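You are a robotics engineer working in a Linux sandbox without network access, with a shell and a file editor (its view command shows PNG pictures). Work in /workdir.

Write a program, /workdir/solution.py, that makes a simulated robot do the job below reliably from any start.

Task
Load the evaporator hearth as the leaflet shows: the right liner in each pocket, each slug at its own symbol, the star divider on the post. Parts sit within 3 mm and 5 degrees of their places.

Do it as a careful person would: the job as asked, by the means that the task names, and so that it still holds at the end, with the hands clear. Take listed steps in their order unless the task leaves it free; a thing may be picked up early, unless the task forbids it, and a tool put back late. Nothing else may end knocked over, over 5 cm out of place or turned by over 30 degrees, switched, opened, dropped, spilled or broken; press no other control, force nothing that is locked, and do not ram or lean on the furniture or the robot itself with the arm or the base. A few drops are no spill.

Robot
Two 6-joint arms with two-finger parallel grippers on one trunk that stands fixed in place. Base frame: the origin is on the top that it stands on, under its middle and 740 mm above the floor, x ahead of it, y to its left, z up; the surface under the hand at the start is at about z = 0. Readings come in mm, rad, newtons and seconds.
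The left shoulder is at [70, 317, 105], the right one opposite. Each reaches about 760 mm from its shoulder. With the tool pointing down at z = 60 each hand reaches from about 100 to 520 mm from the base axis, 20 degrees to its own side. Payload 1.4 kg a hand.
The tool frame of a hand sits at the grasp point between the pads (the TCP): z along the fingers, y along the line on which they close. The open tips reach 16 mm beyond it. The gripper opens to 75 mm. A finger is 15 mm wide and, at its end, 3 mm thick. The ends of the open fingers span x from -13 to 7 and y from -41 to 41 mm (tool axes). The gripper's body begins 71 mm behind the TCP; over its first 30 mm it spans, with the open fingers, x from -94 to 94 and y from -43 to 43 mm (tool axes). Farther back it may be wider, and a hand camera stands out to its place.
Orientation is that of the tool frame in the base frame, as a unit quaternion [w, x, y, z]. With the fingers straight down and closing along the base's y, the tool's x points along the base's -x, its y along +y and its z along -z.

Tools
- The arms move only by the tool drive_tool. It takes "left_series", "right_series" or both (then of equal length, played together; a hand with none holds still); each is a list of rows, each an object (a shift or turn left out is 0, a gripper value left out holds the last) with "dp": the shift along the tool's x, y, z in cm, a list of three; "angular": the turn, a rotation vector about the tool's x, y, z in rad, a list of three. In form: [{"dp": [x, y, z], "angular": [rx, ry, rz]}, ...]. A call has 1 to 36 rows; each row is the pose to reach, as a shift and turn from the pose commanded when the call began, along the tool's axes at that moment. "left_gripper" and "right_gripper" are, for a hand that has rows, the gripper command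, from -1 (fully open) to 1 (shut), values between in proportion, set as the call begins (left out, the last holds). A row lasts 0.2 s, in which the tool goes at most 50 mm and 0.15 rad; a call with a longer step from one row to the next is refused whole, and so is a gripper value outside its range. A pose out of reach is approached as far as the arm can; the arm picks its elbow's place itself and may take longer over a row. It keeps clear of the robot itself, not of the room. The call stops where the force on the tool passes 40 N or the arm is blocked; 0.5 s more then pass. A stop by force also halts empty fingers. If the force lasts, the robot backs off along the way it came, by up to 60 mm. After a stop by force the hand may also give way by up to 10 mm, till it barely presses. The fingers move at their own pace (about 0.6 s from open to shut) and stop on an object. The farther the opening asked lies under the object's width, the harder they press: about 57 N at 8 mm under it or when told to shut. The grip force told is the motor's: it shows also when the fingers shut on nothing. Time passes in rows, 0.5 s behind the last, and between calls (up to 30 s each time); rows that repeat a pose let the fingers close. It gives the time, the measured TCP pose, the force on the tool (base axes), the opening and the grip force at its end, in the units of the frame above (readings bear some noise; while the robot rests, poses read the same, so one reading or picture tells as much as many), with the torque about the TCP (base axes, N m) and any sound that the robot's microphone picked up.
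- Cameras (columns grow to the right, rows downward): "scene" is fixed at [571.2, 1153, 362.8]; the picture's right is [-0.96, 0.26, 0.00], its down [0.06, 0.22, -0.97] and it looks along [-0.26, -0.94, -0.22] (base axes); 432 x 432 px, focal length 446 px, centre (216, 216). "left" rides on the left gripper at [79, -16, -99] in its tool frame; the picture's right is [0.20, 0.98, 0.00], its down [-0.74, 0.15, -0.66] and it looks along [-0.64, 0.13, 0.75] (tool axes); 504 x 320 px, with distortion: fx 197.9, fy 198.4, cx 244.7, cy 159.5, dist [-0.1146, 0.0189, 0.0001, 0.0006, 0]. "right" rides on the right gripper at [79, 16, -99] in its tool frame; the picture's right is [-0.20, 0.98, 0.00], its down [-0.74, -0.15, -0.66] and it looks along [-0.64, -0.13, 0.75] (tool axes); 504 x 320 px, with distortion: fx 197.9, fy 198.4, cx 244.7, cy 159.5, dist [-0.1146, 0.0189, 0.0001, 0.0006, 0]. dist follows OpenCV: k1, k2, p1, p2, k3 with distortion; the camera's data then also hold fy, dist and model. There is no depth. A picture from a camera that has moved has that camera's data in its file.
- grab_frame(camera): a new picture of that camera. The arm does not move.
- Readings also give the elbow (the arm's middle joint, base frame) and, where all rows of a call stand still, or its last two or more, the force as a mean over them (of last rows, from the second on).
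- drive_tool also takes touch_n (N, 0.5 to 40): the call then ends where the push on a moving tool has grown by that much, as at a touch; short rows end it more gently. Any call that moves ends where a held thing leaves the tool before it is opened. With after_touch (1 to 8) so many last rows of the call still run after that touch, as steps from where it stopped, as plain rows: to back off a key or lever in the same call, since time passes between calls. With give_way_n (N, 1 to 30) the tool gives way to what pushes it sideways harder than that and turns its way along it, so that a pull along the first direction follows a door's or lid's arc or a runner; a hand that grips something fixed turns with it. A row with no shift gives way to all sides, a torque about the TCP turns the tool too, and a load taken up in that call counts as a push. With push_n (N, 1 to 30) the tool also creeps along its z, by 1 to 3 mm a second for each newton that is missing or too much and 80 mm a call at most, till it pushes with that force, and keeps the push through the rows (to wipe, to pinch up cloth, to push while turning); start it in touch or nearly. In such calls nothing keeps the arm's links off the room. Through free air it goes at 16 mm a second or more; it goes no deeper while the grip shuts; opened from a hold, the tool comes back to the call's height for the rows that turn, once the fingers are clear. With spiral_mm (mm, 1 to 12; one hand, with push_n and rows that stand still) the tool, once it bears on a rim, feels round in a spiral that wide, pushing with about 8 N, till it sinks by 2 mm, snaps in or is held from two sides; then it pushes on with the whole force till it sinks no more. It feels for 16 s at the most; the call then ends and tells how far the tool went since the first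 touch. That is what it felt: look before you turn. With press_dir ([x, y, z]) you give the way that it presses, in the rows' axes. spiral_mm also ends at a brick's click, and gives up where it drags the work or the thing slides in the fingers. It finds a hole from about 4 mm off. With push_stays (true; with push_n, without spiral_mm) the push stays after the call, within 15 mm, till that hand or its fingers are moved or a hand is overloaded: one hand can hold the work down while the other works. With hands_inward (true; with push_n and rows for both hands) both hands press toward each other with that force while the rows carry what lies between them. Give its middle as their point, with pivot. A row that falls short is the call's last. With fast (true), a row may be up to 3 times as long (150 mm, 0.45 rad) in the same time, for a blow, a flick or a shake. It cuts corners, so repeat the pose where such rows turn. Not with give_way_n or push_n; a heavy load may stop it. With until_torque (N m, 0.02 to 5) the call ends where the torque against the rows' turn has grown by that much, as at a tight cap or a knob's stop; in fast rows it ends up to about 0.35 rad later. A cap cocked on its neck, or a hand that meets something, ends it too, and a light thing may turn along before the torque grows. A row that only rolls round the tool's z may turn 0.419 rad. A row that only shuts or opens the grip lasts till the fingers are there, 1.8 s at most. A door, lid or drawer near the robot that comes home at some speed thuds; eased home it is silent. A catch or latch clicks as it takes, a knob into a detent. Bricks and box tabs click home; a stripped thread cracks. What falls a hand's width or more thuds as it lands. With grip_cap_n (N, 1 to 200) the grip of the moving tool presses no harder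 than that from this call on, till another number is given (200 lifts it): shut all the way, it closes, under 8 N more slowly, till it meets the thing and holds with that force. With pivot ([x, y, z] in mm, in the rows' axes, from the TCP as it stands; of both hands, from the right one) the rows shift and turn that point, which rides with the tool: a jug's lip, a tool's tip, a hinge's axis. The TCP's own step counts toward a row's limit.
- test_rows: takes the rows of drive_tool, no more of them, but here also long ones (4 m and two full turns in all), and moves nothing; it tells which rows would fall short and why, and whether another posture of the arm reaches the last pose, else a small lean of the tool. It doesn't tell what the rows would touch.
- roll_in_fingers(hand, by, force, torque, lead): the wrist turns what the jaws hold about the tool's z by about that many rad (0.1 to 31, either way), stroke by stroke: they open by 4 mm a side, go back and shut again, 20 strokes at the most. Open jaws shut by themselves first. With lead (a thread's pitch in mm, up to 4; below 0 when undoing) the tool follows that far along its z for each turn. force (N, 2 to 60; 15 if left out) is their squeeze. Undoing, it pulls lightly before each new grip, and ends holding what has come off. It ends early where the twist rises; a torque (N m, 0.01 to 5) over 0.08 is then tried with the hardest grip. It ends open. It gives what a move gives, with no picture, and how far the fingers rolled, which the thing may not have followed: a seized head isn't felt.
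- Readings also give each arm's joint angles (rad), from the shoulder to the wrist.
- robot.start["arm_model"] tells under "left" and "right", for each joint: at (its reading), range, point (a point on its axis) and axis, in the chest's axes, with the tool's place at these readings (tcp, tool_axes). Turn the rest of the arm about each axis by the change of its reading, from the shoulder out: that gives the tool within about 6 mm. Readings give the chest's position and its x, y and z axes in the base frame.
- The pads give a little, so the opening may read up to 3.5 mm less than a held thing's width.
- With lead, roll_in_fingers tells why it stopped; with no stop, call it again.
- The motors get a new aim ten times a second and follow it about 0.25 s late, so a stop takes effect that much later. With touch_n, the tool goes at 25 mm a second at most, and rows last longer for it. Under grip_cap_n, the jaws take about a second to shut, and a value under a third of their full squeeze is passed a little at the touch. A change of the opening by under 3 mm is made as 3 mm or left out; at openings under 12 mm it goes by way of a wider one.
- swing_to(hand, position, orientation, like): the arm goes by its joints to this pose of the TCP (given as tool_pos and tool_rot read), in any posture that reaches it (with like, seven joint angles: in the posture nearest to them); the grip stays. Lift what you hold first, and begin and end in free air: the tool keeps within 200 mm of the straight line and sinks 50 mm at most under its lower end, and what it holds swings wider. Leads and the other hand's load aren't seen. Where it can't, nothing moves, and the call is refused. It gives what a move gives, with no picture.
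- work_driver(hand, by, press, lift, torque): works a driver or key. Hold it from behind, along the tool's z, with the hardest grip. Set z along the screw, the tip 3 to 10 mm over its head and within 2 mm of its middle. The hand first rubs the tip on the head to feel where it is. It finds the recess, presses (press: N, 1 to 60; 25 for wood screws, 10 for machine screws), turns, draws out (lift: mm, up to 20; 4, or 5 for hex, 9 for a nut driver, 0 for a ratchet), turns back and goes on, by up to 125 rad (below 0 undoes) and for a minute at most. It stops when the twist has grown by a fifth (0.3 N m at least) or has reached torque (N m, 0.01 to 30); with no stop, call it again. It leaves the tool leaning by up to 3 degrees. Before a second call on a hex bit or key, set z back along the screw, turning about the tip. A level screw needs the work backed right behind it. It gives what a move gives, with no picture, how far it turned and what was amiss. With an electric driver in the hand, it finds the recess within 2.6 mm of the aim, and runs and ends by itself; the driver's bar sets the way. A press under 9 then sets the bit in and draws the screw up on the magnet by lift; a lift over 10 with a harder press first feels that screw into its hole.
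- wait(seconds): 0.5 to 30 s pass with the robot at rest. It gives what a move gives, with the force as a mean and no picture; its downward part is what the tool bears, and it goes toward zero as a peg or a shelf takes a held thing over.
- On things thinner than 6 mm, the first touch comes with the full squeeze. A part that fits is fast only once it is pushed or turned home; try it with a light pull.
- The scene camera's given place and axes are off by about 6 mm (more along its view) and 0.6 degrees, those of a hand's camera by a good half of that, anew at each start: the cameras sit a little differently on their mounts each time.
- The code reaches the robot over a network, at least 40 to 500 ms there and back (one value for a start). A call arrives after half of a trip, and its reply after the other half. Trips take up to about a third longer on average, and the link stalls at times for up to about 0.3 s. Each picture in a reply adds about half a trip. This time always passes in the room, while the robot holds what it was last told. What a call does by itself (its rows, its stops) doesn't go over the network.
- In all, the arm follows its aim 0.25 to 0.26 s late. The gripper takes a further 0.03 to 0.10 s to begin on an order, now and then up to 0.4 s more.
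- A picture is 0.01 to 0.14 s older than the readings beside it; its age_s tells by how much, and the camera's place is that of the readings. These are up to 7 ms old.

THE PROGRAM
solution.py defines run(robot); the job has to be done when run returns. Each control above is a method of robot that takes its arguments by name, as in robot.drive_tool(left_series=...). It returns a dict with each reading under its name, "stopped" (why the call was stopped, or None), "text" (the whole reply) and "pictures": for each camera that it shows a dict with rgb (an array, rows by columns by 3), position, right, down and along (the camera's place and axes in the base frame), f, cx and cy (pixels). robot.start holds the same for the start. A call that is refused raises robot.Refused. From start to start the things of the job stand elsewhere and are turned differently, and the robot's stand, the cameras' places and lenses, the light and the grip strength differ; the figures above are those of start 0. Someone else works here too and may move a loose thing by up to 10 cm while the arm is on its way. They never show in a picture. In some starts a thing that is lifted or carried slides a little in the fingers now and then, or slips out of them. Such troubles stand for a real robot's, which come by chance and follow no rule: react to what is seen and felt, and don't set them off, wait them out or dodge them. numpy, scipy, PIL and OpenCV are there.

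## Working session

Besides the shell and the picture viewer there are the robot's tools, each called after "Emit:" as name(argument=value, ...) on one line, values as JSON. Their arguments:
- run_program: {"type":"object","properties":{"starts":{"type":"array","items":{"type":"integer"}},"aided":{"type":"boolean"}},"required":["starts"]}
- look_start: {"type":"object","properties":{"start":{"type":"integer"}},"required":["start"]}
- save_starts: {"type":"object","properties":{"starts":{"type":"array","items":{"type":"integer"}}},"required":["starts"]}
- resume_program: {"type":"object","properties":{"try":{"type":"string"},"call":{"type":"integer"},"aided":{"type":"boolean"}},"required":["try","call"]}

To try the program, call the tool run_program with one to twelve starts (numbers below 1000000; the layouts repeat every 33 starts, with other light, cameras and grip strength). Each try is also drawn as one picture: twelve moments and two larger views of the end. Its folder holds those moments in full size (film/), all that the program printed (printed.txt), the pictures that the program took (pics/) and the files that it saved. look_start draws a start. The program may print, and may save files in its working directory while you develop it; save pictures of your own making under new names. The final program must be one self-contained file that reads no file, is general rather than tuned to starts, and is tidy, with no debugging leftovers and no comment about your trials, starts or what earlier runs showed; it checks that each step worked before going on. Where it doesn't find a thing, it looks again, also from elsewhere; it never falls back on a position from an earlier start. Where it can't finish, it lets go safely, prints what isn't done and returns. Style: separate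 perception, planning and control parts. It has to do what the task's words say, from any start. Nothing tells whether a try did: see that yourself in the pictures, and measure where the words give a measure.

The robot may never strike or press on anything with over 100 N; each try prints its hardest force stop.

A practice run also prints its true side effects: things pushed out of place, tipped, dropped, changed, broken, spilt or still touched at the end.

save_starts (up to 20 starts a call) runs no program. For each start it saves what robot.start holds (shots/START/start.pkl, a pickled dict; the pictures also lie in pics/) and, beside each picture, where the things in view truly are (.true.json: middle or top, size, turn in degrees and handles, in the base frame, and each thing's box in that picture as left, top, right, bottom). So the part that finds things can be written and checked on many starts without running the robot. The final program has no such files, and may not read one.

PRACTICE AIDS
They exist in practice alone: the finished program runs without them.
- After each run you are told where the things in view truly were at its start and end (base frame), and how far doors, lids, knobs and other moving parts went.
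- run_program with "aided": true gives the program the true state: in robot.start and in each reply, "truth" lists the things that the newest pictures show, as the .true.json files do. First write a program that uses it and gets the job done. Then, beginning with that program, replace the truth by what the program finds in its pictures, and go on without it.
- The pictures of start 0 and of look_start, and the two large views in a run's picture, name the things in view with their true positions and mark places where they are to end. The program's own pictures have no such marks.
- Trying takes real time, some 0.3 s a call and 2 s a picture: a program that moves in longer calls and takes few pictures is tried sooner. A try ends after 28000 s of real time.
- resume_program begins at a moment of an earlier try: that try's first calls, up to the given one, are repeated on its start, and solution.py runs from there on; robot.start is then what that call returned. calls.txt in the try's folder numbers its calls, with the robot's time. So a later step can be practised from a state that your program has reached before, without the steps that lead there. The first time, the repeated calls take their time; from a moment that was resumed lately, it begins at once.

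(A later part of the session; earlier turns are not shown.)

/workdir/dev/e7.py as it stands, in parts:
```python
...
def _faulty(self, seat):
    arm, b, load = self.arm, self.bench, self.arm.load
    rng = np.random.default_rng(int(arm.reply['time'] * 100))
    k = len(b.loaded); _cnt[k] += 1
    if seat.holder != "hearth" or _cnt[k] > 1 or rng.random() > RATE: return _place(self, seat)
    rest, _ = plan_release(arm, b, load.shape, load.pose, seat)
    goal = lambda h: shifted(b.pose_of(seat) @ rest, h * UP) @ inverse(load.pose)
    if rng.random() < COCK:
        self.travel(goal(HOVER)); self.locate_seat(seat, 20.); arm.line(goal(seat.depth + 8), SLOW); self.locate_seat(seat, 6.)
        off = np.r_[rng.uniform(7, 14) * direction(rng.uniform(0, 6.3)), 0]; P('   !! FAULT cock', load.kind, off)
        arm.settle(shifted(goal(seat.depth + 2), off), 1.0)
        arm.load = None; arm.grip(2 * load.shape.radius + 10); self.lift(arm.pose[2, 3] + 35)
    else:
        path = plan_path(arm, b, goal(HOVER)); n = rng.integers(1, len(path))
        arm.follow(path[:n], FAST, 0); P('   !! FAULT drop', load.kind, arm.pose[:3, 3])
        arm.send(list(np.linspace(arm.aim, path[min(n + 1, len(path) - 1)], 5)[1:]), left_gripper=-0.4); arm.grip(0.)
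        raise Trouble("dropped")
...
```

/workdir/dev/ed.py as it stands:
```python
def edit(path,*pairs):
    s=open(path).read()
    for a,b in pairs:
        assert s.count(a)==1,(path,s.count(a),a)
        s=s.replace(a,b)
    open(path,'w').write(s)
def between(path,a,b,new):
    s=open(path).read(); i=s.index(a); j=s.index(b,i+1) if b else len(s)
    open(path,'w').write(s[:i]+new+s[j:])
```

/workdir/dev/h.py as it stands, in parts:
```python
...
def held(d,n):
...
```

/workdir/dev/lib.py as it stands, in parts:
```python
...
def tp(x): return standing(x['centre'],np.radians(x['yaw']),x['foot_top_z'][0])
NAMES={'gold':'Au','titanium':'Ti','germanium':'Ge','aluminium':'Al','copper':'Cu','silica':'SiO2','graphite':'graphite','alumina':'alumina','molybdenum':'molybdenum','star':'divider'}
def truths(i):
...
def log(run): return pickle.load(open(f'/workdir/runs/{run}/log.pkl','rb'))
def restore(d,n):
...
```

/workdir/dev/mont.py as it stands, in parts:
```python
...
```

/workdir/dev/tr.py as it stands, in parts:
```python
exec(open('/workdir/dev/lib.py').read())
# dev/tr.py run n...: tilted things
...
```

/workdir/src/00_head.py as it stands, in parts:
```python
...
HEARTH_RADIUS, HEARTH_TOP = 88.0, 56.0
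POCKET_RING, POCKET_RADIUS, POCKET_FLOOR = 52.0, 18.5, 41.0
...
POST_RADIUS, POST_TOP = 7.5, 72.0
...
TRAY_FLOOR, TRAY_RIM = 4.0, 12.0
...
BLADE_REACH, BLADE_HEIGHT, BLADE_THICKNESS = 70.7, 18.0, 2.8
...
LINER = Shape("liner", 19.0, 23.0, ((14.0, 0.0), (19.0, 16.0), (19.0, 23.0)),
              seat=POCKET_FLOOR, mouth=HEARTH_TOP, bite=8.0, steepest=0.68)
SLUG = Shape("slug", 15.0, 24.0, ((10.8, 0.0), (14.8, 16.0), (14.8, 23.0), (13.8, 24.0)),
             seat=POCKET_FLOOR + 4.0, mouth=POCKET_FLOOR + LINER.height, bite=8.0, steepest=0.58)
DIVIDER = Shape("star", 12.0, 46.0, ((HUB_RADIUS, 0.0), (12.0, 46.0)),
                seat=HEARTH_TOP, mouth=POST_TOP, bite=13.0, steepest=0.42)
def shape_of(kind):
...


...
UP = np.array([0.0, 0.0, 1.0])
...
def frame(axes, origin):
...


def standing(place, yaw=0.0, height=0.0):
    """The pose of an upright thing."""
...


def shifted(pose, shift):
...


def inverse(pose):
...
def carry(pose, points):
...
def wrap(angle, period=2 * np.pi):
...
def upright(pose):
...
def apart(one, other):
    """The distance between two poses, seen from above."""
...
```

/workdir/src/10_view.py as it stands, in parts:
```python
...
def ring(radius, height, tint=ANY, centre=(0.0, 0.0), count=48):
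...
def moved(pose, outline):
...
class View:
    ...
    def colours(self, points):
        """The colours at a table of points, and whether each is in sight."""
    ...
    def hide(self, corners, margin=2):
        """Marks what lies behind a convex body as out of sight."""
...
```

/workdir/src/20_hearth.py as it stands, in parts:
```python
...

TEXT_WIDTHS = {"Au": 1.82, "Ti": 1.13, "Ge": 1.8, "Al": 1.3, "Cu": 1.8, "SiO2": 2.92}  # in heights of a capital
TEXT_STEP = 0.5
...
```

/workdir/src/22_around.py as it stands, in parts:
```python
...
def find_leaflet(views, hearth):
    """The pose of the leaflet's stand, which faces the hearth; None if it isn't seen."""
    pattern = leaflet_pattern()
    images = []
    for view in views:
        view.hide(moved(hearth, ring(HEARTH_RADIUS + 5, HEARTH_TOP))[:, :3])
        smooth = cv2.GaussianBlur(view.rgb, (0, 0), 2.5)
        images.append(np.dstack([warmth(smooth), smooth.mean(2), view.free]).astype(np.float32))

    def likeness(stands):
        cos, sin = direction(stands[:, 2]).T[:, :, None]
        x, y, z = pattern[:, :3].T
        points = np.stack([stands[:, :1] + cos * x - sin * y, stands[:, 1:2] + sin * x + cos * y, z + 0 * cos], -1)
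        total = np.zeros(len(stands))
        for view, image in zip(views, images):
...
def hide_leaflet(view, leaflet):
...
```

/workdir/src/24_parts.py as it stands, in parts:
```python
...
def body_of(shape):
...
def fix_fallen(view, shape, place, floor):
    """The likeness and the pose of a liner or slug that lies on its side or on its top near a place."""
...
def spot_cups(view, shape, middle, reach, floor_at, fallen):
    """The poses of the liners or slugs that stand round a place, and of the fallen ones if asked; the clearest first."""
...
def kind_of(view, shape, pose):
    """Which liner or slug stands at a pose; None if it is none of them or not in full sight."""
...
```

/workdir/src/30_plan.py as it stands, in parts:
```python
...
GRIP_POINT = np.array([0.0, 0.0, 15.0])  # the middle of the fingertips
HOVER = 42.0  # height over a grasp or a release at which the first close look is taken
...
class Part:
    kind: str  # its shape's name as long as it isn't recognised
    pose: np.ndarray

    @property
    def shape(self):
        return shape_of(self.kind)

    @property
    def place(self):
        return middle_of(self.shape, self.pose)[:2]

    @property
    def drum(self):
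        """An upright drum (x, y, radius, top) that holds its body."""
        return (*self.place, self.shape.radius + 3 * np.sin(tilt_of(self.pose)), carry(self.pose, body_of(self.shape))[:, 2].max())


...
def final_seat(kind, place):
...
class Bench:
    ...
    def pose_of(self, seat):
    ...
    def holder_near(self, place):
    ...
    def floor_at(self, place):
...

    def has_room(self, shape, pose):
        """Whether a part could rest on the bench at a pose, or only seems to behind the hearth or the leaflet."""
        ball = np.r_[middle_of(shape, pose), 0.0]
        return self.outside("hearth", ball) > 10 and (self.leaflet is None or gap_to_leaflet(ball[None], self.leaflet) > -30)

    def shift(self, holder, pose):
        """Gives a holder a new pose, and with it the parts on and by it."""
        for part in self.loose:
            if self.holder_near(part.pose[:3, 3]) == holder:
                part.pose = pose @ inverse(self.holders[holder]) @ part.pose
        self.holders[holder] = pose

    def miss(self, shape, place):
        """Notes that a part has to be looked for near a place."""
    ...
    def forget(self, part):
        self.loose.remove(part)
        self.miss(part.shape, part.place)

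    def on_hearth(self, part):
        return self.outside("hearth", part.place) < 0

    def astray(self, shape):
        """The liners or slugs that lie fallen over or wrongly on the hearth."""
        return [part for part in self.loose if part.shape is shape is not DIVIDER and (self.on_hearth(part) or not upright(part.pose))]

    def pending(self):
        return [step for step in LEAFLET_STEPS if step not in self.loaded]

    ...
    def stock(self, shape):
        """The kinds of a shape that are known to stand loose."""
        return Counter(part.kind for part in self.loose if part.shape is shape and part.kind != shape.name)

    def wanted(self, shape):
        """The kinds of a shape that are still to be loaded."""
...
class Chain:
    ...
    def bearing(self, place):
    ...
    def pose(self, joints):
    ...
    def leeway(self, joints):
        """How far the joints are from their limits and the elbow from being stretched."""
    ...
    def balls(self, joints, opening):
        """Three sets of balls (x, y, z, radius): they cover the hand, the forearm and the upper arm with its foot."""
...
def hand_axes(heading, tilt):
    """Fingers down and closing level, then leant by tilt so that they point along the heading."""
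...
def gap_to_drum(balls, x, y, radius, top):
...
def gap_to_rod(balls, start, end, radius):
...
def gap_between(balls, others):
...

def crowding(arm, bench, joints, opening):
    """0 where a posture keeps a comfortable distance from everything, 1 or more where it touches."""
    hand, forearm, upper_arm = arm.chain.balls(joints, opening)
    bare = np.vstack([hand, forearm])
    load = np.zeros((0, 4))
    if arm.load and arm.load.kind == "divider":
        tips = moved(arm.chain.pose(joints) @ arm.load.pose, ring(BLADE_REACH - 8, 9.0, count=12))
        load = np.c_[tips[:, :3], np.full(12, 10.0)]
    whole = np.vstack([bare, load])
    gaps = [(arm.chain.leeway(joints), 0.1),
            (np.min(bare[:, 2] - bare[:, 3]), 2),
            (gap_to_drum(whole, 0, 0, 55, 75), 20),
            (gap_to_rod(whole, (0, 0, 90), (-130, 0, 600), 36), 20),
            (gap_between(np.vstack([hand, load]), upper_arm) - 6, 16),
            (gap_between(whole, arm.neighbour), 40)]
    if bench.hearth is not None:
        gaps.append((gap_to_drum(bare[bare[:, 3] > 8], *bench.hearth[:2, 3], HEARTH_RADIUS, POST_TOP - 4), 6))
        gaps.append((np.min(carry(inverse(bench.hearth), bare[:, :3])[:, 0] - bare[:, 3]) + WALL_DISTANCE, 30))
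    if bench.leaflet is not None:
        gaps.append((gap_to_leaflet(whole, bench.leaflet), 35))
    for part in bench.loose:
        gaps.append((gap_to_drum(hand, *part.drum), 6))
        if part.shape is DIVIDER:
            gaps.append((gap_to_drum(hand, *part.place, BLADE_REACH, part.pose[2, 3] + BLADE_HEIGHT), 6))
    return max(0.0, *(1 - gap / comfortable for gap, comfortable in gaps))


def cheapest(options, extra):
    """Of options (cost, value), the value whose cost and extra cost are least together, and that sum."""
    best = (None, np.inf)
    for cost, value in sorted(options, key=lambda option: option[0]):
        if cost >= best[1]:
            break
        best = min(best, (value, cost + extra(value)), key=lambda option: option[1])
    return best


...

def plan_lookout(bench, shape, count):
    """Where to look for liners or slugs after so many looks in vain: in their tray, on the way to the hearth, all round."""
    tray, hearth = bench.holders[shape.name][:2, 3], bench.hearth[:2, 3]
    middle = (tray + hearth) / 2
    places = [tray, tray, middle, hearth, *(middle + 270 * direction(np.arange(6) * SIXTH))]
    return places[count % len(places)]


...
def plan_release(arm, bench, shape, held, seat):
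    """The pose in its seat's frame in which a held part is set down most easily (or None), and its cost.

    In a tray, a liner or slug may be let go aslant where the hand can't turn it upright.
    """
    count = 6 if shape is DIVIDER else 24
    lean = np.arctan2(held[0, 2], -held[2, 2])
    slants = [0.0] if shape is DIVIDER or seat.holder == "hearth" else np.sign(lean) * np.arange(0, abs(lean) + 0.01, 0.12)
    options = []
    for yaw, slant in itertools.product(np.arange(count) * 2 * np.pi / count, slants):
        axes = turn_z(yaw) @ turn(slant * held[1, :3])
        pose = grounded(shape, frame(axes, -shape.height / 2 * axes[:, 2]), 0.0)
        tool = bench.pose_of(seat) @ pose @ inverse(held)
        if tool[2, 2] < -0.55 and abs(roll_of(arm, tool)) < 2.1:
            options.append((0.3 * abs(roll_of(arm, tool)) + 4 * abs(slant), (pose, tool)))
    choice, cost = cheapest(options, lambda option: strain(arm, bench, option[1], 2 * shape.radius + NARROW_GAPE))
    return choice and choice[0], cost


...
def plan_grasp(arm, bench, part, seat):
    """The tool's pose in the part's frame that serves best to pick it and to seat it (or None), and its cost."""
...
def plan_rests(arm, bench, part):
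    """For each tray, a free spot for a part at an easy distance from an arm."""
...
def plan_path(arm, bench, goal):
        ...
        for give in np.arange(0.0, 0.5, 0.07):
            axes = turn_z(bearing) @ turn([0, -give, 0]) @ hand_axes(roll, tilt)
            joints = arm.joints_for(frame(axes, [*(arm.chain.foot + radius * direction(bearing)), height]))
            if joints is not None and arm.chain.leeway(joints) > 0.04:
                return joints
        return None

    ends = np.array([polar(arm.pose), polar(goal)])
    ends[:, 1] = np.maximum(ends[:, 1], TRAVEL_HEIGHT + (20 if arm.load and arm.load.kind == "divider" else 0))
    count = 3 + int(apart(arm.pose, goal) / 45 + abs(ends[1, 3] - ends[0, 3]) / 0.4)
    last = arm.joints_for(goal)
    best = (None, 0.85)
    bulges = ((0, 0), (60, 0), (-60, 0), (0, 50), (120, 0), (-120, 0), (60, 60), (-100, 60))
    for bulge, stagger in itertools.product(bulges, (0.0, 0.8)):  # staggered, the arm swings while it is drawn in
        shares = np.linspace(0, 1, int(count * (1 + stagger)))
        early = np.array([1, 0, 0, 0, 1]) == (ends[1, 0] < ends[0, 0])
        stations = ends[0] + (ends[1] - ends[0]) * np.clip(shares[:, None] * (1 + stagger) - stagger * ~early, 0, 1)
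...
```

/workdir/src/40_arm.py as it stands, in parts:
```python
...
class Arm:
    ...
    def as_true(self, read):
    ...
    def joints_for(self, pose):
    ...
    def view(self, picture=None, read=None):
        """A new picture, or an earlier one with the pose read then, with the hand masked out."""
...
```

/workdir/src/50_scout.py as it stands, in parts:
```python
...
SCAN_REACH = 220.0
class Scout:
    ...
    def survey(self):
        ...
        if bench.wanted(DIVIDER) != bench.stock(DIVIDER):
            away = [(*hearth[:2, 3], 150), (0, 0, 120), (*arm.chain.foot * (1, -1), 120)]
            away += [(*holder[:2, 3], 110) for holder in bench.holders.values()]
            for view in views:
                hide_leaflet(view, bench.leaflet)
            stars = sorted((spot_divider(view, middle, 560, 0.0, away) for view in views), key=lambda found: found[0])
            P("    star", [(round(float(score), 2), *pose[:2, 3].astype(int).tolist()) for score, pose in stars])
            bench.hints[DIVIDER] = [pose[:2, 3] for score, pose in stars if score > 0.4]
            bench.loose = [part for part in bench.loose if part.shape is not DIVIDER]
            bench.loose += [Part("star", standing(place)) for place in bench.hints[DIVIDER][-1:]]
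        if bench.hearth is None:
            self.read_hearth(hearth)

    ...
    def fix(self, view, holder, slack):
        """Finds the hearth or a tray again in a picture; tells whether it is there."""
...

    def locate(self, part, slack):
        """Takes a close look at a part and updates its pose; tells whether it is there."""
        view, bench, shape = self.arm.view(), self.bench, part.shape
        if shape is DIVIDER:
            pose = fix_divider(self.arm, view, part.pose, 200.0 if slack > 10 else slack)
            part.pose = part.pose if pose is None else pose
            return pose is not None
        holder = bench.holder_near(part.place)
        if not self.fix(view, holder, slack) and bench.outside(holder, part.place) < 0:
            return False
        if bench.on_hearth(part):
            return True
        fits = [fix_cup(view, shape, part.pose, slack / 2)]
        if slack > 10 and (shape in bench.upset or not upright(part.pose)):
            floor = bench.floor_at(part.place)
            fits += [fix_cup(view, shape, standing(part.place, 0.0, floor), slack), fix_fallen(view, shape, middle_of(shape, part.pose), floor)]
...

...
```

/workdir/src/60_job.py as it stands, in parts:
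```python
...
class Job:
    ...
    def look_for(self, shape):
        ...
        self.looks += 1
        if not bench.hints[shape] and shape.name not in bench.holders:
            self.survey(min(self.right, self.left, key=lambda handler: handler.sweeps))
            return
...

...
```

View /workdir/view/a.png

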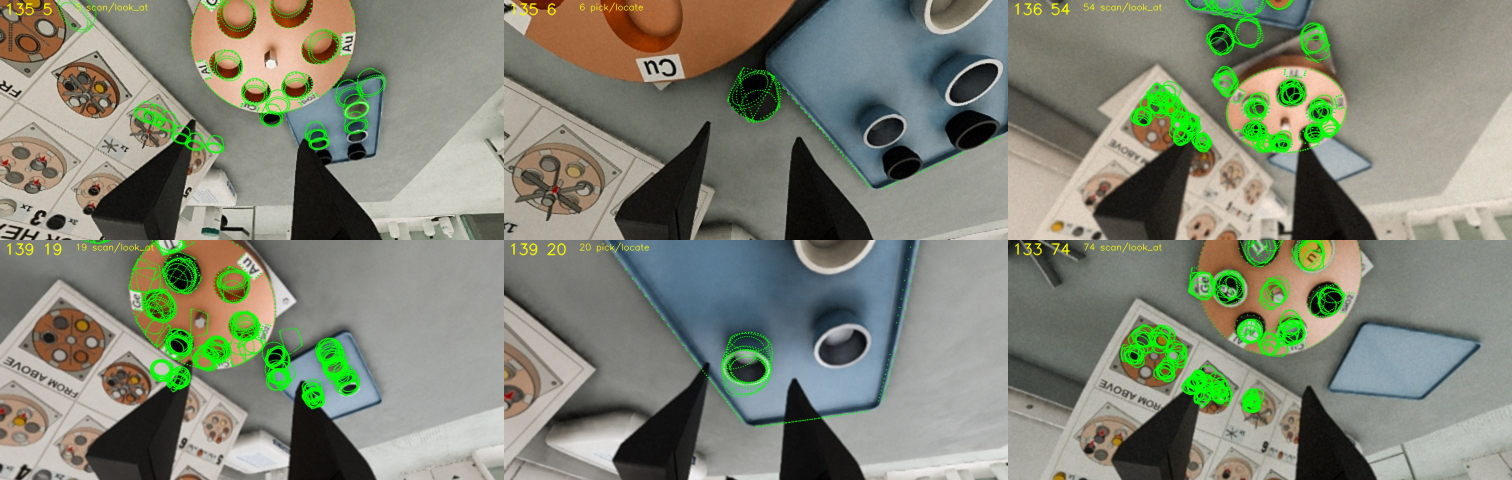

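```bash
cd /workdir && cat > /tmp/e.py <<'E'
import sys; sys.path.insert(0,'dev')
from ed import *
between('src/30_plan.py','    def has_room(','    def shift(','')
edit('src/30_plan.py',("""        gaps.append((gap_to_drum(bare[bare[:, 3] > 8], *bench.hearth[:2, 3], HEARTH_RADIUS, POST_TOP - 4), 6))
""","""        for radius, top in ((HEARTH_RADIUS, HEARTH_TOP), (POCKET_RING + LINER.radius, POST_TOP - 4)):
            gaps.append((gap_to_drum(bare[bare[:, 3] > 8], *bench.hearth[:2, 3], radius, top), 6))
"""),
("""        self.loose.remove(part)
        self.miss(part.shape, part.place)
""","""        self.loose.remove(part)
        if part.known:
            self.miss(part.shape, part.place)

    def note(self, shape, parts):
        \"\"\"Replaces the loose parts of a shape; of several at one place, the first counts.\"\"\"
        kept = []
        for part in parts:
            if all(np.linalg.norm(part.place - other.place) > 1.7 * shape.radius for other in kept):
                kept.append(part)
        self.loose = [part for part in self.loose if part.shape is not shape] + kept
"""),
("part.shape is shape and part.kind != shape.name)","part.shape is shape and part.known)"),
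("""    @property
    def place(self):""","""    @property
    def known(self):
        return self.kind != self.shape.name

    @property
    def place(self):"""),
("""def plan_lookout(bench, shape, count):
    \"\"\"Where to look for liners or slugs after so many looks in vain: in their tray, on the way to the hearth, all round.\"\"\"
    tray, hearth = bench.holders[shape.name][:2, 3], bench.hearth[:2, 3]
""","""def plan_lookout(bench, holder, count):
    \"\"\"Where to look for a part after so many looks in vain: in a tray, on the way to the hearth, all round.\"\"\"
    tray, hearth = bench.holders[holder][:2, 3], bench.hearth[:2, 3]
"""))
between('src/50_scout.py','''            bench.loose = [part for part in bench.loose if part.shape is not DIVIDER]
            bench.loose += [] if''','    def locate(self','''            bench.note(shape, [] if pose is None else [Part("divider", pose)])
        else:
            self.note_cups(view, shape, place)

    def note_cups(self, view, shape, place):
        """Notes the liners or slugs that a picture shows round a place; fallen ones too where the stock isn't right."""
        bench = self.bench
        hide_hearth(view, bench.hearth)
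        hide_leaflet(view, bench.leaflet)

        def spot(fallen):
            poses = spot_cups(view, shape, place, SCAN_REACH, lambda spot: min(bench.floor_at(spot), TRAY_FLOOR), fallen)
            return [Part(kind_of(view, shape, pose) or shape.name, pose) for pose in poses]

        def in_sight(part):
            return np.linalg.norm(part.place - place) < 0.7 * SCAN_REACH and view.colours(carry(part.pose, body_of(shape))[None])[1].all()

        unseen = [part for part in bench.loose if part.shape is shape and not in_sight(part)]
        bench.note(shape, sorted(spot(False) + unseen, key=lambda part: not part.known))
        if bench.stock(shape) != bench.wanted(shape):
            surplus = bench.stock(shape) - bench.wanted(shape)
            sure = [part for part in bench.loose if part.shape is shape and part.known and part.kind not in surplus]
            bench.note(shape, sure + spot(True))
        P("    stock", [(part.kind, *part.place.astype(int).tolist(), *([] if upright(part.pose) else ["FALLEN"])) for part in bench.loose if part.shape is shape], "" if bench.stock(shape) == bench.wanted(shape) else "ODD")

''')
edit('src/50_scout.py',("""            bench.loose = [part for part in bench.loose if part.shape is not DIVIDER]
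            bench.loose += [Part("star", standing(place)) for place in bench.hints[DIVIDER][-1:]]
""","""            bench.note(DIVIDER, [Part(DIVIDER.name, standing(place)) for place in bench.hints[DIVIDER][-1:]])
"""))
edit('src/22_around.py',("        view.hide(moved(hearth, ring(HEARTH_RADIUS + 5, HEARTH_TOP))[:, :3])\n","        hide_hearth(view, hearth)\n"))
edit('src/20_hearth.py',("TEXT_WIDTHS =","""def hide_hearth(view, hearth):
    view.hide(moved(hearth, ring(HEARTH_RADIUS + 3, HEARTH_TOP))[:, :3])


TEXT_WIDTHS ="""))
edit('src/60_job.py',("""        if not bench.hints[shape] and shape.name not in bench.holders:
""","""        tray = LINER.name if shape is LINER else SLUG.name
        if not bench.hints[shape] and (tray not in bench.holders or (shape is DIVIDER and count % 5 < 2)):
"""),("plan_lookout(bench, shape, count)","plan_lookout(bench, tray, count)"))
E
python3 /tmp/e.py; cat > /tmp/a.py <<'E'
exec(open('/workdir/dev/lib.py').read())
P=lambda *a:None
for run,n,kind in (('022_start135',6,'graphite'),('022_start136',54,'Ge'),('022_start139',19,'graphite')):
    J,A,v,e=restore(log(run),n); b=J.bench; sh=shape_of(kind)
    t=[x for x in e['truth'] if x.get('tilt',0)>3][0]; J.left.fix(v,b.holder_near(t['centre']),30.)
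    l,p=fix_fallen(v,sh,np.array(t['centre']),b.floor_at(t['centre'])); part=Part(kind,p)
    b.loose=[q for q in b.loose if np.linalg.norm(q.place-part.place)>30]
    print([plan_grasp(A,b,part,s)[1] for s in plan_rests(A,b,part)])
src=open('src/30_plan.py').read(); s=src[src.index('def crowding'):src.index('def cheapest')].replace('def crowding','def terms').replace('max(0.0, *(1 - gap / comfortable for gap, comfortable in gaps))','np.array([1 - gap / comfortable for gap, comfortable in gaps[:10]]).clip(0)'); exec(s)
for run,n,step in (('022_start137',12,('graphite','Ti')),('022_start137',26,('graphite','SiO2')),('021_start42',18,('graphite','SiO2'))):
    d=log(run); J,A,v,e=restore(d,n); b=J.bench; held=d['log'][n+1]['load'][1]; seat=final_seat(*step)
    part=min(b.loose,key=lambda p:apart(p.pose,A.pose)); b.loose.remove(part)
    g,c=plan_grasp(A,b,part,seat); print(run,part.place,c,np.degrees(np.arctan2(held[0,2],-held[2,2])),carry(held,23*UP))
    if g is None: continue
    r,c=plan_release(A,b,LINER,inverse(g),seat); print(c,carry(inverse(g),23*UP))
    for h in (0,HOVER): print(terms(A,b,A.joints_for(shifted(part.pose@g,h*UP)),58),terms(A,b,A.joints_for(shifted(b.pose_of(seat)@r@g,h*UP)),48))
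E
python3 /tmp/a.py
```

```text
[inf, inf]
[inf, inf]
[inf, inf]
022_start137 [599.84 406.16] 3.1320845510928104 -31.53404210914867 [-4.91  0.17  7.81]
2.532084551092883 [-3.84  0.    7.98]
[0. 0. 0. 0. 0. 0. 0. 0. 0. 0.] [0.   0.   0.   0.   0.   0.   0.   0.75 0.   0.  ]
[0. 0. 0. 0. 0. 0. 0. 0. 0. 0.] [0. 0. 0. 0. 0. 0. 0. 0. 0. 0.]
022_start137 [623.67 341.64] 4.548480545271599 -34.43981296258007 [-4.58  0.54  7.46]
3.873480545271911 [-4.18 -0.    8.18]
[0. 0. 0. 0. 0. 0. 0. 0. 0. 0.] [0.   0.   0.   0.   0.   0.   0.   0.87 0.   0.  ]
[0. 0. 0. 0. 0. 0. 0. 0. 0. 0.] [0. 0. 0. 0. 0. 0. 0. 0. 0. 0.]
021_start42 [629.5  453.83] 1.7760961396792454 -34.400092343497484 [-6.07  0.02  6.7 ]
0.9710287853458952 [-4.52  0.    8.4 ]
[0. 0. 0. 0. 0. 0. 0. 0. 0. 0.] [0.   0.   0.   0.   0.   0.   0.   0.49 0.   0.  ]
[0.05 0.   0.   0.   0.   0.   0.   0.   0.   0.  ] [0. 0. 0. 0. 0. 0. 0. 0. 0. 0.]
```

```bash
cd /workdir && cat > /tmp/e.py <<'E'
import sys; sys.path.insert(0,'dev')
from ed import *
between('src/30_plan.py','''    hand, forearm, upper_arm = arm.chain.balls(joints, opening)''','    if bench.hearth is not None:','''    read = arm.chain.pose(joints)
    hand, forearm, upper_arm = arm.chain.balls(joints, opening)
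    own_gap = gap_between(hand, upper_arm)  # the robot judges this one by its readings
    hand[:, :3] = carry(arm.as_true(read) @ inverse(read), hand[:, :3])
    bare = whole = np.vstack([hand, forearm])
    if arm.load and arm.load.shape is DIVIDER:
        tips = moved(arm.as_true(read) @ arm.load.pose, ring(BLADE_REACH - 8, 9.0, count=12))
        load = np.c_[tips[:, :3], np.full(12, 10.0)]
        whole, own_gap = np.vstack([bare, load]), min(own_gap, gap_between(load, upper_arm))
    gaps = [(arm.chain.leeway(joints), 0.1),
            (np.min(bare[:, 2] - bare[:, 3]), 2),
            (gap_to_drum(whole, 0, 0, 55, 75), 20),
            (gap_to_rod(whole, (0, 0, 90), (-130, 0, 600), 36), 20),
            (own_gap - 6, 16),
            (gap_between(whole, arm.neighbour), 40)]
''')
edit('src/30_plan.py',('arm.load and arm.load.kind == "divider" else','arm.load and arm.load.shape is DIVIDER else'))
E
python3 /tmp/e.py; cat >> dev/lib.py <<'E'
_s=open('/workdir/src/30_plan.py').read(); exec(_s[_s.index('def crowding'):_s.index('def cheapest')].replace('def crowding','def terms').replace('max(0.0, *(1 - gap / comfortable for gap, comfortable in gaps))','{k:round(float(1 - gap / comfortable),2) for k,(gap, comfortable) in enumerate(gaps) if gap<comfortable}'))
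P=lambda *a:None
E
cat > /tmp/a.py <<'E'
exec(open('/workdir/dev/lib.py').read())
for run,n,kind in (('022_start135',6,'graphite'),('022_start136',54,'Ge'),('022_start139',19,'graphite')):
    J,A,v,e=restore(log(run),n); b=J.bench; sh=shape_of(kind)
    t=[x for x in e['truth'] if x.get('tilt',0)>3][0]; J.left.fix(v,b.holder_near(t['centre']),30.)
    l,p=fix_fallen(v,sh,np.array(t['centre']),b.floor_at(t['centre'])); part=Part(kind,p)
    b.loose=[q for q in b.loose if np.linalg.norm(q.place-part.place)>30]
    print([plan_grasp(A,b,part,s)[1] for s in plan_rests(A,b,part)])
    h=np.arctan2(p[1,2],p[0,2]); br=A.chain.bearing(part.place); h=br+wrap(h-br,np.pi)
    for tilt in (-.3,-.15,0,.15,.3):
        ax=hand_axes(h,tilt); T=frame(ax,carry(p,19*UP)-4*UP-ax@GRIP_POINT); j=A.joints_for(T)
        if j is not None: print('  ',tilt,terms(A,b,j,50),[round(plan_release(A,b,sh,inverse(T)@p,s)[1],1) for s in plan_rests(A,b,part)])
E
python3 /tmp/a.py
```

```text
[inf, inf]
   -0.15 {} [inf, inf]
   0 {} [inf, inf]
   0.15 {} [inf, inf]
   0.3 {} [inf, inf]
[inf, inf]
   -0.3 {0: 0.09, 9: 1.88} [inf, inf]
   -0.15 {9: 1.03} [inf, inf]
   0 {6: 0.38, 9: 0.16} [inf, inf]
   0.15 {6: 0.89} [inf, inf]
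   0.3 {6: 1.38} [inf, inf]
[inf, inf]
   -0.3 {} [inf, inf]
   -0.15 {} [inf, inf]
   0 {} [inf, inf]
   0.15 {} [inf, inf]
   0.3 {} [inf, inf]
```

```bash
cd /workdir && sed -i 's/else np.sign(lean) \* np.arange/else -np.sign(lean) * np.arange/' src/30_plan.py && python3 /tmp/a.py; sed -i 's/RATE, COCK = .*/RATE, COCK = .3, .3/; s/if seat.holder != "hearth" or/if seat.holder != "hearth" or load.shape is DIVIDER or/' dev/e7.py; cat src/*.py dev/e7.py dev/trace.py > solution.py
```

```text
[np.float64(3.4892150367784036), np.float64(2.0596228462156723)]
   -0.15 {} [np.float64(4.7), np.float64(3.0)]
   0 {} [np.float64(4.1), np.float64(2.4)]
   0.15 {} [np.float64(3.4), np.float64(1.9)]
   0.3 {} [np.float64(2.9), np.float64(1.4)]
[np.float64(3.1055714736014393), np.float64(3.193420633567793)]
   -0.3 {0: 0.09, 9: 1.88} [np.float64(1.0), np.float64(1.1)]
   -0.15 {9: 1.03} [np.float64(1.4), np.float64(1.5)]
   0 {6: 0.38, 9: 0.16} [np.float64(1.9), np.float64(2.0)]
   0.15 {6: 0.89} [np.float64(2.4), np.float64(2.5)]
   0.3 {6: 1.38} [np.float64(3.4), np.float64(3.5)]
[np.float64(2.223330536949489), np.float64(2.403305560961577)]
   -0.3 {} [np.float64(4.3), np.float64(3.8)]
   -0.15 {} [np.float64(3.6), np.float64(3.3)]
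   0 {} [np.float64(3.0), np.float64(2.8)]
   0.15 {} [np.float64(2.4), np.float64(2.2)]
   0.3 {} [np.float64(2.0), np.float64(1.4)]
```

Emit:
run_program(starts=[135,136,139,142,145,146], aided=true)

```text
start 135: the program ran to its end; ended at 766 s after 435 calls; force stops 0; side effects: none; picture: runs/023_start135/film.png
truly, at the start (base frame, mm): molybdenum liner middle [474.0, 395.0, 16.0], turned -123.0 degrees; gold slug middle [208.0, -33.0, 16.0], turned -105.0 degrees; graphite liner middle [454.0, 492.0, 16.0], turned -123.0 degrees; titanium slug middle [201.0, 54.0, 16.0], turned -141.0 degrees; alumina liner middle [377.0, 375.0, 16.0], turned -123.0 degrees; germanium slug middle [288.0, 61.0, 16.0], turned -123.0 degrees; graphite liner middle [435.0, 336.0, 16.0], turned -123.0 degrees; aluminium slug middle [161.0, 7.0, 16.0], turned -132.0 degrees; molybdenum liner middle [415.0, 433.0, 16.0], turned -123.0 degrees; copper slug middle [241.0, 101.0, 16.0], turned -150.0 degrees; graphite liner middle [512.0, 453.0, 16.0], turned -123.0 degrees; silica slug middle [248.0, 14.0, 16.0], turned -114.0 degrees; star divider middle [296.0, -181.0, 23.0], turned 65.0 degrees; liner tray middle [444.0, 414.0, 6.0], turned -123.0 degrees; slug tray middle [224.0, 34.0, 6.0], turned -130.0 degrees; leaflet middle [598.0, 27.0, 133.0], turned -122.0 degrees
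truly, at the end (base frame, mm): molybdenum liner middle [331.0, 235.0, 53.0], turned -155.0 degrees; gold slug middle [331.0, 235.0, 57.0], turned -48.0 degrees; graphite liner middle [318.0, 184.0, 53.0], turned -168.0 degrees; titanium slug middle [318.0, 184.0, 57.0], turned -105.0 degrees; alumina liner middle [355.0, 148.0, 53.0], turned -164.0 degrees; germanium slug middle [355.0, 148.0, 57.0], turned -108.0 degrees; graphite liner middle [404.0, 162.0, 53.0], turned -160.0 degrees; aluminium slug middle [404.0, 162.0, 57.0], turned -87.0 degrees; molybdenum liner middle [418.0, 212.0, 53.0], turned -156.0 degrees; copper slug middle [418.0, 212.0, 57.0], turned -124.0 degrees; graphite liner middle [381.0, 248.0, 53.0], turned -167.0 degrees; silica slug middle [382.0, 248.0, 57.0], turned -44.0 degrees; star divider middle [368.0, 198.0, 79.0], turned 165.0 degrees; glove box middle [-60.0, -647.0, 35.0], turned -131.0 degrees; liner tray middle [444.0, 414.0, 6.0], turned -123.0 degrees
Trouble: dropped
Trouble: neither hand can take the slug
Trouble: neither hand can take the slug
Trouble: the Ge isn't found
Trouble: the Ti doesn't sit in its place
Trouble: the left arm was stopped: stopped in row 8 (left hand): the held thing left the tool; the commanded pose is now the measured one
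Trouble: the right arm was stopped: stopped in row 5 (right hand): the held thing left the tool; the commanded pose is now the measured one
The hearth is loaded.

start 136: the program ran to its end; ended at 872 s after 512 calls; force stops 0; side effects: none; picture: runs/023_start136/film.png
truly, at the start (base frame, mm): molybdenum liner middle [560.0, 353.0, 16.0], turned -110.0 degrees; gold slug middle [110.0, 61.0, 16.0], turned -149.0 degrees; graphite liner middle [518.0, 443.0, 16.0], turned -110.0 degrees; titanium slug middle [165.0, 129.0, 16.0], turned 175.0 degrees; alumina liner middle [471.0, 311.0, 16.0], turned -110.0 degrees; germanium slug middle [233.0, 74.0, 16.0], turned -167.0 degrees; graphite liner middle [537.0, 288.0, 16.0], turned -110.0 degrees; aluminium slug middle [104.0, 122.0, 16.0], turned -176.0 degrees; molybdenum liner middle [494.0, 377.0, 16.0], turned -110.0 degrees; copper slug middle [227.0, 135.0, 16.0], turned 166.0 degrees; graphite liner middle [584.0, 419.0, 16.0], turned -110.0 degrees; silica slug middle [172.0, 67.0, 16.0], turned -158.0 degrees; star divider middle [250.0, -165.0, 23.0], turned -139.0 degrees; liner tray middle [527.0, 365.0, 6.0], turned -110.0 degrees; leaflet middle [582.0, 74.0, 133.0], turned -136.0 degrees; slug tray middle [168.0, 98.0, 6.0], turned -174.0 degrees
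truly, at the end (base frame, mm): molybdenum liner middle [331.0, 235.0, 53.0], turned -127.0 degrees; gold slug middle [331.0, 235.0, 57.0], turned -123.0 degrees; graphite liner middle [317.0, 184.0, 53.0], turned -162.0 degrees; titanium slug middle [317.0, 184.0, 57.0], turned -163.0 degrees; alumina liner middle [355.0, 147.0, 53.0], turned -139.0 degrees; germanium slug middle [355.0, 147.0, 57.0], turned -141.0 degrees; graphite liner middle [404.0, 161.0, 53.0], turned -127.0 degrees; aluminium slug middle [172.0, 13.0, 14.0], turned 52.0 degrees; molybdenum liner middle [418.0, 211.0, 53.0], turned -126.0 degrees; copper slug middle [227.0, 135.0, 16.0], turned 166.0 degrees; graphite liner middle [381.0, 248.0, 53.0], turned -128.0 degrees; silica slug middle [172.0, 67.0, 16.0], turned -158.0 degrees; star divider middle [250.0, -165.0, 23.0], turned -139.0 degrees; glove box middle [-60.0, -647.0, 35.0], turned -131.0 degrees
Trouble: dropped
Trouble: the fingers closed to 0 mm on the Al
Trouble: the fingers closed to 0 mm on the Al
Trouble: the fingers closed to 0 mm on the Al
Trouble: the fingers closed to 0 mm on the Al
Trouble: the fingers closed to 0 mm on the Al
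Trouble: the fingers closed to 0 mm on the Al
Trouble: the fingers closed to 0 mm on the Al
Trouble: the fingers closed to 0 mm on the Al
Trouble: the fingers closed to 0 mm on the Al
Trouble: the fingers closed to 0 mm on the Al
Trouble: the fingers closed to 0 mm on the Al
Not done: Al at Al, Cu at Cu, SiO2 at SiO2, divider at post.

start 139: the program ran to its end; ended at 641 s after 335 calls; force stops 0; side effects: none; picture: runs/023_start139/film.png
truly, at the start (base frame, mm): molybdenum liner middle [566.0, 396.0, 16.0], turned -138.0 degrees; gold slug middle [128.0, 28.0, 16.0], turned -131.0 degrees; graphite liner middle [571.0, 495.0, 16.0], turned -138.0 degrees; titanium slug middle [159.0, 110.0, 16.0], turned -167.0 degrees; alumina liner middle [467.0, 401.0, 16.0], turned -138.0 degrees; germanium slug middle [241.0, 78.0, 16.0], turned -149.0 degrees; graphite liner middle [514.0, 349.0, 16.0], turned -138.0 degrees; aluminium slug middle [103.0, 85.0, 16.0], turned -158.0 degrees; molybdenum liner middle [519.0, 448.0, 16.0], turned -138.0 degrees; copper slug middle [216.0, 135.0, 16.0], turned -176.0 degrees; graphite liner middle [618.0, 443.0, 16.0], turned -138.0 degrees; silica slug middle [184.0, 53.0, 16.0], turned -140.0 degrees; star divider middle [222.0, -183.0, 23.0], turned -158.0 degrees; leaflet middle [555.0, 46.0, 133.0], turned -139.0 degrees; slug tray middle [172.0, 81.0, 6.0], turned -156.0 degrees; liner tray middle [542.0, 422.0, 6.0], turned -138.0 degrees
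truly, at the end (base frame, mm): molybdenum liner middle [330.0, 235.0, 53.0], turned -165.0 degrees; gold slug middle [345.0, 206.0, 70.0], turned -61.0 degrees; graphite liner middle [317.0, 185.0, 53.0], turned 170.0 degrees; titanium slug middle [141.0, 25.0, 18.0], turned -4.0 degrees; alumina liner middle [354.0, 148.0, 53.0], turned 179.0 degrees; germanium slug middle [355.0, 147.0, 57.0], turned -124.0 degrees; graphite liner middle [405.0, 161.0, 53.0], turned -166.0 degrees; aluminium slug middle [103.0, 85.0, 16.0], turned -158.0 degrees; molybdenum liner middle [418.0, 212.0, 53.0], turned -165.0 degrees; copper slug middle [216.0, 135.0, 16.0], turned -176.0 degrees; graphite liner middle [381.0, 248.0, 53.0], turned -165.0 degrees; silica slug middle [193.0, 56.0, 16.0], turned -144.0 degrees; star divider middle [222.0, -183.0, 23.0], turned -158.0 degrees; glove box middle [-60.0, -647.0, 35.0], turned -131.0 degrees
Trouble: the graphite isn't where it was
Trouble: dropped
Trouble: dropped
Trouble: neither hand can take the slug
Trouble: neither hand can take the slug
Trouble: neither hand can take the slug
Trouble: neither hand can take the slug
Trouble: neither hand can take the slug
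Trouble: neither hand can take the slug
Trouble: neither hand can take the slug
Trouble: neither hand can take the slug
Trouble: neither hand can take the slug
Not done: Au at Au, Al at Al, Cu at Cu, SiO2 at SiO2, divider at post.

start 142: the program ran to its end; ended at 937 s after 418 calls; force stops 0; side effects: none; picture: runs/023_start142/film.png
truly, at the start (base frame, mm): molybdenum liner middle [506.0, 446.0, 16.0], turned -132.0 degrees; gold slug middle [127.0, 90.0, 16.0], turned -118.0 degrees; graphite liner middle [501.0, 545.0, 16.0], turned -132.0 degrees; titanium slug middle [139.0, 176.0, 16.0], turned -154.0 degrees; alumina liner middle [407.0, 441.0, 16.0], turned -132.0 degrees; germanium slug middle [226.0, 164.0, 16.0], turned -136.0 degrees; graphite liner middle [459.0, 394.0, 16.0], turned -132.0 degrees; aluminium slug middle [90.0, 139.0, 16.0], turned -145.0 degrees; molybdenum liner middle [454.0, 493.0, 16.0], turned -132.0 degrees; copper slug middle [189.0, 214.0, 16.0], turned -163.0 degrees; graphite liner middle [553.0, 498.0, 16.0], turned -132.0 degrees; silica slug middle [177.0, 127.0, 16.0], turned -127.0 degrees; star divider middle [277.0, -210.0, 23.0], turned 134.0 degrees; leaflet middle [529.0, 30.0, 133.0], turned -132.0 degrees; liner tray middle [480.0, 469.0, 6.0], turned -132.0 degrees
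truly, at the end (base frame, mm): molybdenum liner middle [332.0, 235.0, 53.0], turned -165.0 degrees; gold slug middle [332.0, 235.0, 57.0], turned -60.0 degrees; graphite liner middle [317.0, 185.0, 53.0], turned 179.0 degrees; titanium slug middle [318.0, 185.0, 57.0], turned 175.0 degrees; alumina liner middle [354.0, 148.0, 53.0], turned -179.0 degrees; germanium slug middle [354.0, 148.0, 57.0], turned -39.0 degrees; graphite liner middle [404.0, 161.0, 53.0], turned -163.0 degrees; aluminium slug middle [404.0, 161.0, 57.0], turned -40.0 degrees; molybdenum liner middle [418.0, 211.0, 53.0], turned -179.0 degrees; copper slug middle [418.0, 212.0, 57.0], turned -90.0 degrees; graphite liner middle [382.0, 248.0, 53.0], turned -165.0 degrees; silica slug middle [382.0, 248.0, 57.0], turned -84.0 degrees; star divider middle [260.0, -217.0, 23.0], turned 135.0 degrees; glove box middle [-60.0, -647.0, 35.0], turned -131.0 degrees; liner tray middle [480.0, 469.0, 6.0], turned -132.0 degrees
Trouble: dropped
Trouble: the fingers closed to 0 mm on the Ge
Trouble: the Ge stands otherwise than thought
Trouble: there is no room to put the divider down
Trouble: there is no room to put the divider down
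Trouble: there is no room to put the divider down
Trouble: there is no room to put the divider down
Trouble: there is no room to put the divider down
Trouble: there is no room to put the divider down
Trouble: there is no room to put the divider down
Trouble: there is no room to put the divider down
Trouble: there is no room to put the divider down
Trouble: there is no room to put the divider down
Trouble: there is no room to put the divider down
Trouble: there is no room to put the divider down
Trouble: there is no room to put the divider down
Not done: divider at post.

start 145: the program ran to its end; ended at 603 s after 300 calls; force stops 0; side effects: none; picture: runs/023_start145/film.png
truly, at the start (base frame, mm): molybdenum liner middle [559.0, 405.0, 16.0], turned -125.0 degrees; gold slug middle [163.0, 23.0, 16.0], turned -120.0 degrees; graphite liner middle [542.0, 502.0, 16.0], turned -125.0 degrees; titanium slug middle [178.0, 110.0, 16.0], turned -156.0 degrees; alumina liner middle [462.0, 387.0, 16.0], turned -125.0 degrees; graphite liner middle [519.0, 347.0, 16.0], turned -125.0 degrees; aluminium slug middle [127.0, 74.0, 16.0], turned -147.0 degrees; molybdenum liner middle [502.0, 445.0, 16.0], turned -125.0 degrees; copper slug middle [228.0, 146.0, 16.0], turned -165.0 degrees; graphite liner middle [599.0, 462.0, 16.0], turned -125.0 degrees; silica slug middle [213.0, 59.0, 16.0], turned -129.0 degrees; star divider middle [313.0, -112.0, 23.0], turned -64.0 degrees; leaflet middle [625.0, 26.0, 133.0], turned -135.0 degrees; slug tray middle [196.0, 84.0, 6.0], turned -145.0 degrees; liner tray middle [530.0, 425.0, 6.0], turned -125.0 degrees
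truly, at the end (base frame, mm): molybdenum liner middle [331.0, 235.0, 53.0], turned -153.0 degrees; gold slug middle [165.0, 26.0, 16.0], turned -121.0 degrees; graphite liner middle [318.0, 184.0, 53.0], turned -165.0 degrees; titanium slug middle [319.0, 184.0, 57.0], turned -135.0 degrees; alumina liner middle [354.0, 147.0, 53.0], turned -165.0 degrees; germanium slug middle [354.0, 147.0, 57.0], turned -123.0 degrees; graphite liner middle [404.0, 161.0, 53.0], turned -153.0 degrees; aluminium slug middle [265.0, 100.0, 16.0], turned 94.0 degrees; molybdenum liner middle [418.0, 212.0, 53.0], turned -153.0 degrees; copper slug middle [232.0, 147.0, 16.0], turned -166.0 degrees; graphite liner middle [381.0, 248.0, 53.0], turned -150.0 degrees; silica slug middle [217.0, 61.0, 16.0], turned -130.0 degrees; star divider middle [313.0, -112.0, 23.0], turned -64.0 degrees; glove box middle [-60.0, -647.0, 35.0], turned -131.0 degrees
Trouble: dropped
Trouble: the slug isn't where it was
Trouble: neither hand can take the slug
Trouble: neither hand can take the slug
Trouble: neither hand can take the slug
Trouble: the fingers closed to 0 mm on the slug
Trouble: neither hand can take the slug
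Trouble: neither hand can take the slug
Trouble: neither hand can take the slug
Trouble: the fingers closed to 0 mm on the slug
Not done: Ti at Ti, Au at Au, Al at Al, Cu at Cu, SiO2 at SiO2, divider at post.

start 146: the program ran to its end; ended at 1178 s after 620 calls; force stops 0; side effects: none; picture: runs/023_start146/film.png
truly, at the start (base frame, mm): molybdenum liner middle [539.0, 379.0, 16.0], turned -161.0 degrees; gold slug middle [123.0, 36.0, 16.0], turned -119.0 degrees; graphite liner middle [581.0, 468.0, 16.0], turned -161.0 degrees; titanium slug middle [136.0, 123.0, 16.0], turned -155.0 degrees; alumina liner middle [449.0, 422.0, 16.0], turned -161.0 degrees; germanium slug middle [223.0, 110.0, 16.0], turned -137.0 degrees; graphite liner middle [472.0, 356.0, 16.0], turned -161.0 degrees; aluminium slug middle [86.0, 86.0, 16.0], turned -146.0 degrees; molybdenum liner middle [515.0, 445.0, 16.0], turned -161.0 degrees; copper slug middle [186.0, 160.0, 16.0], turned -164.0 degrees; graphite liner middle [605.0, 402.0, 16.0], turned -161.0 degrees; silica slug middle [173.0, 73.0, 16.0], turned -128.0 degrees; star divider middle [271.0, -196.0, 23.0], turned -11.0 degrees; liner tray middle [527.0, 412.0, 6.0], turned -161.0 degrees; leaflet middle [583.0, 49.0, 133.0], turned -135.0 degrees; slug tray middle [155.0, 98.0, 6.0], turned -144.0 degrees
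truly, at the end (base frame, mm): molybdenum liner middle [331.0, 235.0, 53.0], turned -116.0 degrees; gold slug middle [330.0, 235.0, 57.0], turned -58.0 degrees; graphite liner middle [318.0, 184.0, 53.0], turned 156.0 degrees; titanium slug middle [318.0, 184.0, 57.0], turned -110.0 degrees; alumina liner middle [354.0, 148.0, 53.0], turned 154.0 degrees; germanium slug middle [355.0, 148.0, 57.0], turned 162.0 degrees; graphite liner middle [404.0, 162.0, 53.0], turned 163.0 degrees; aluminium slug middle [404.0, 162.0, 57.0], turned -83.0 degrees; molybdenum liner middle [418.0, 212.0, 53.0], turned -177.0 degrees; copper slug middle [418.0, 212.0, 57.0], turned -132.0 degrees; graphite liner middle [381.0, 248.0, 53.0], turned -172.0 degrees; silica slug middle [381.0, 248.0, 57.0], turned -81.0 degrees; star divider middle [368.0, 198.0, 79.0], turned 105.0 degrees; glove box middle [-60.0, -647.0, 35.0], turned -131.0 degrees
Trouble: dropped
Trouble: dropped
Trouble: the liner stands otherwise than thought
Trouble: the left arm was stopped: stopped in row 8 (left hand): the held thing left the tool; the commanded pose is now the measured one
Trouble: dropped
Trouble: neither hand can take the slug
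Trouble: the Ge stands otherwise than thought
Trouble: the left arm was stopped: stopped in row 5 (left hand): the held thing left the tool; the commanded pose is now the measured one
The hearth is loaded.
```

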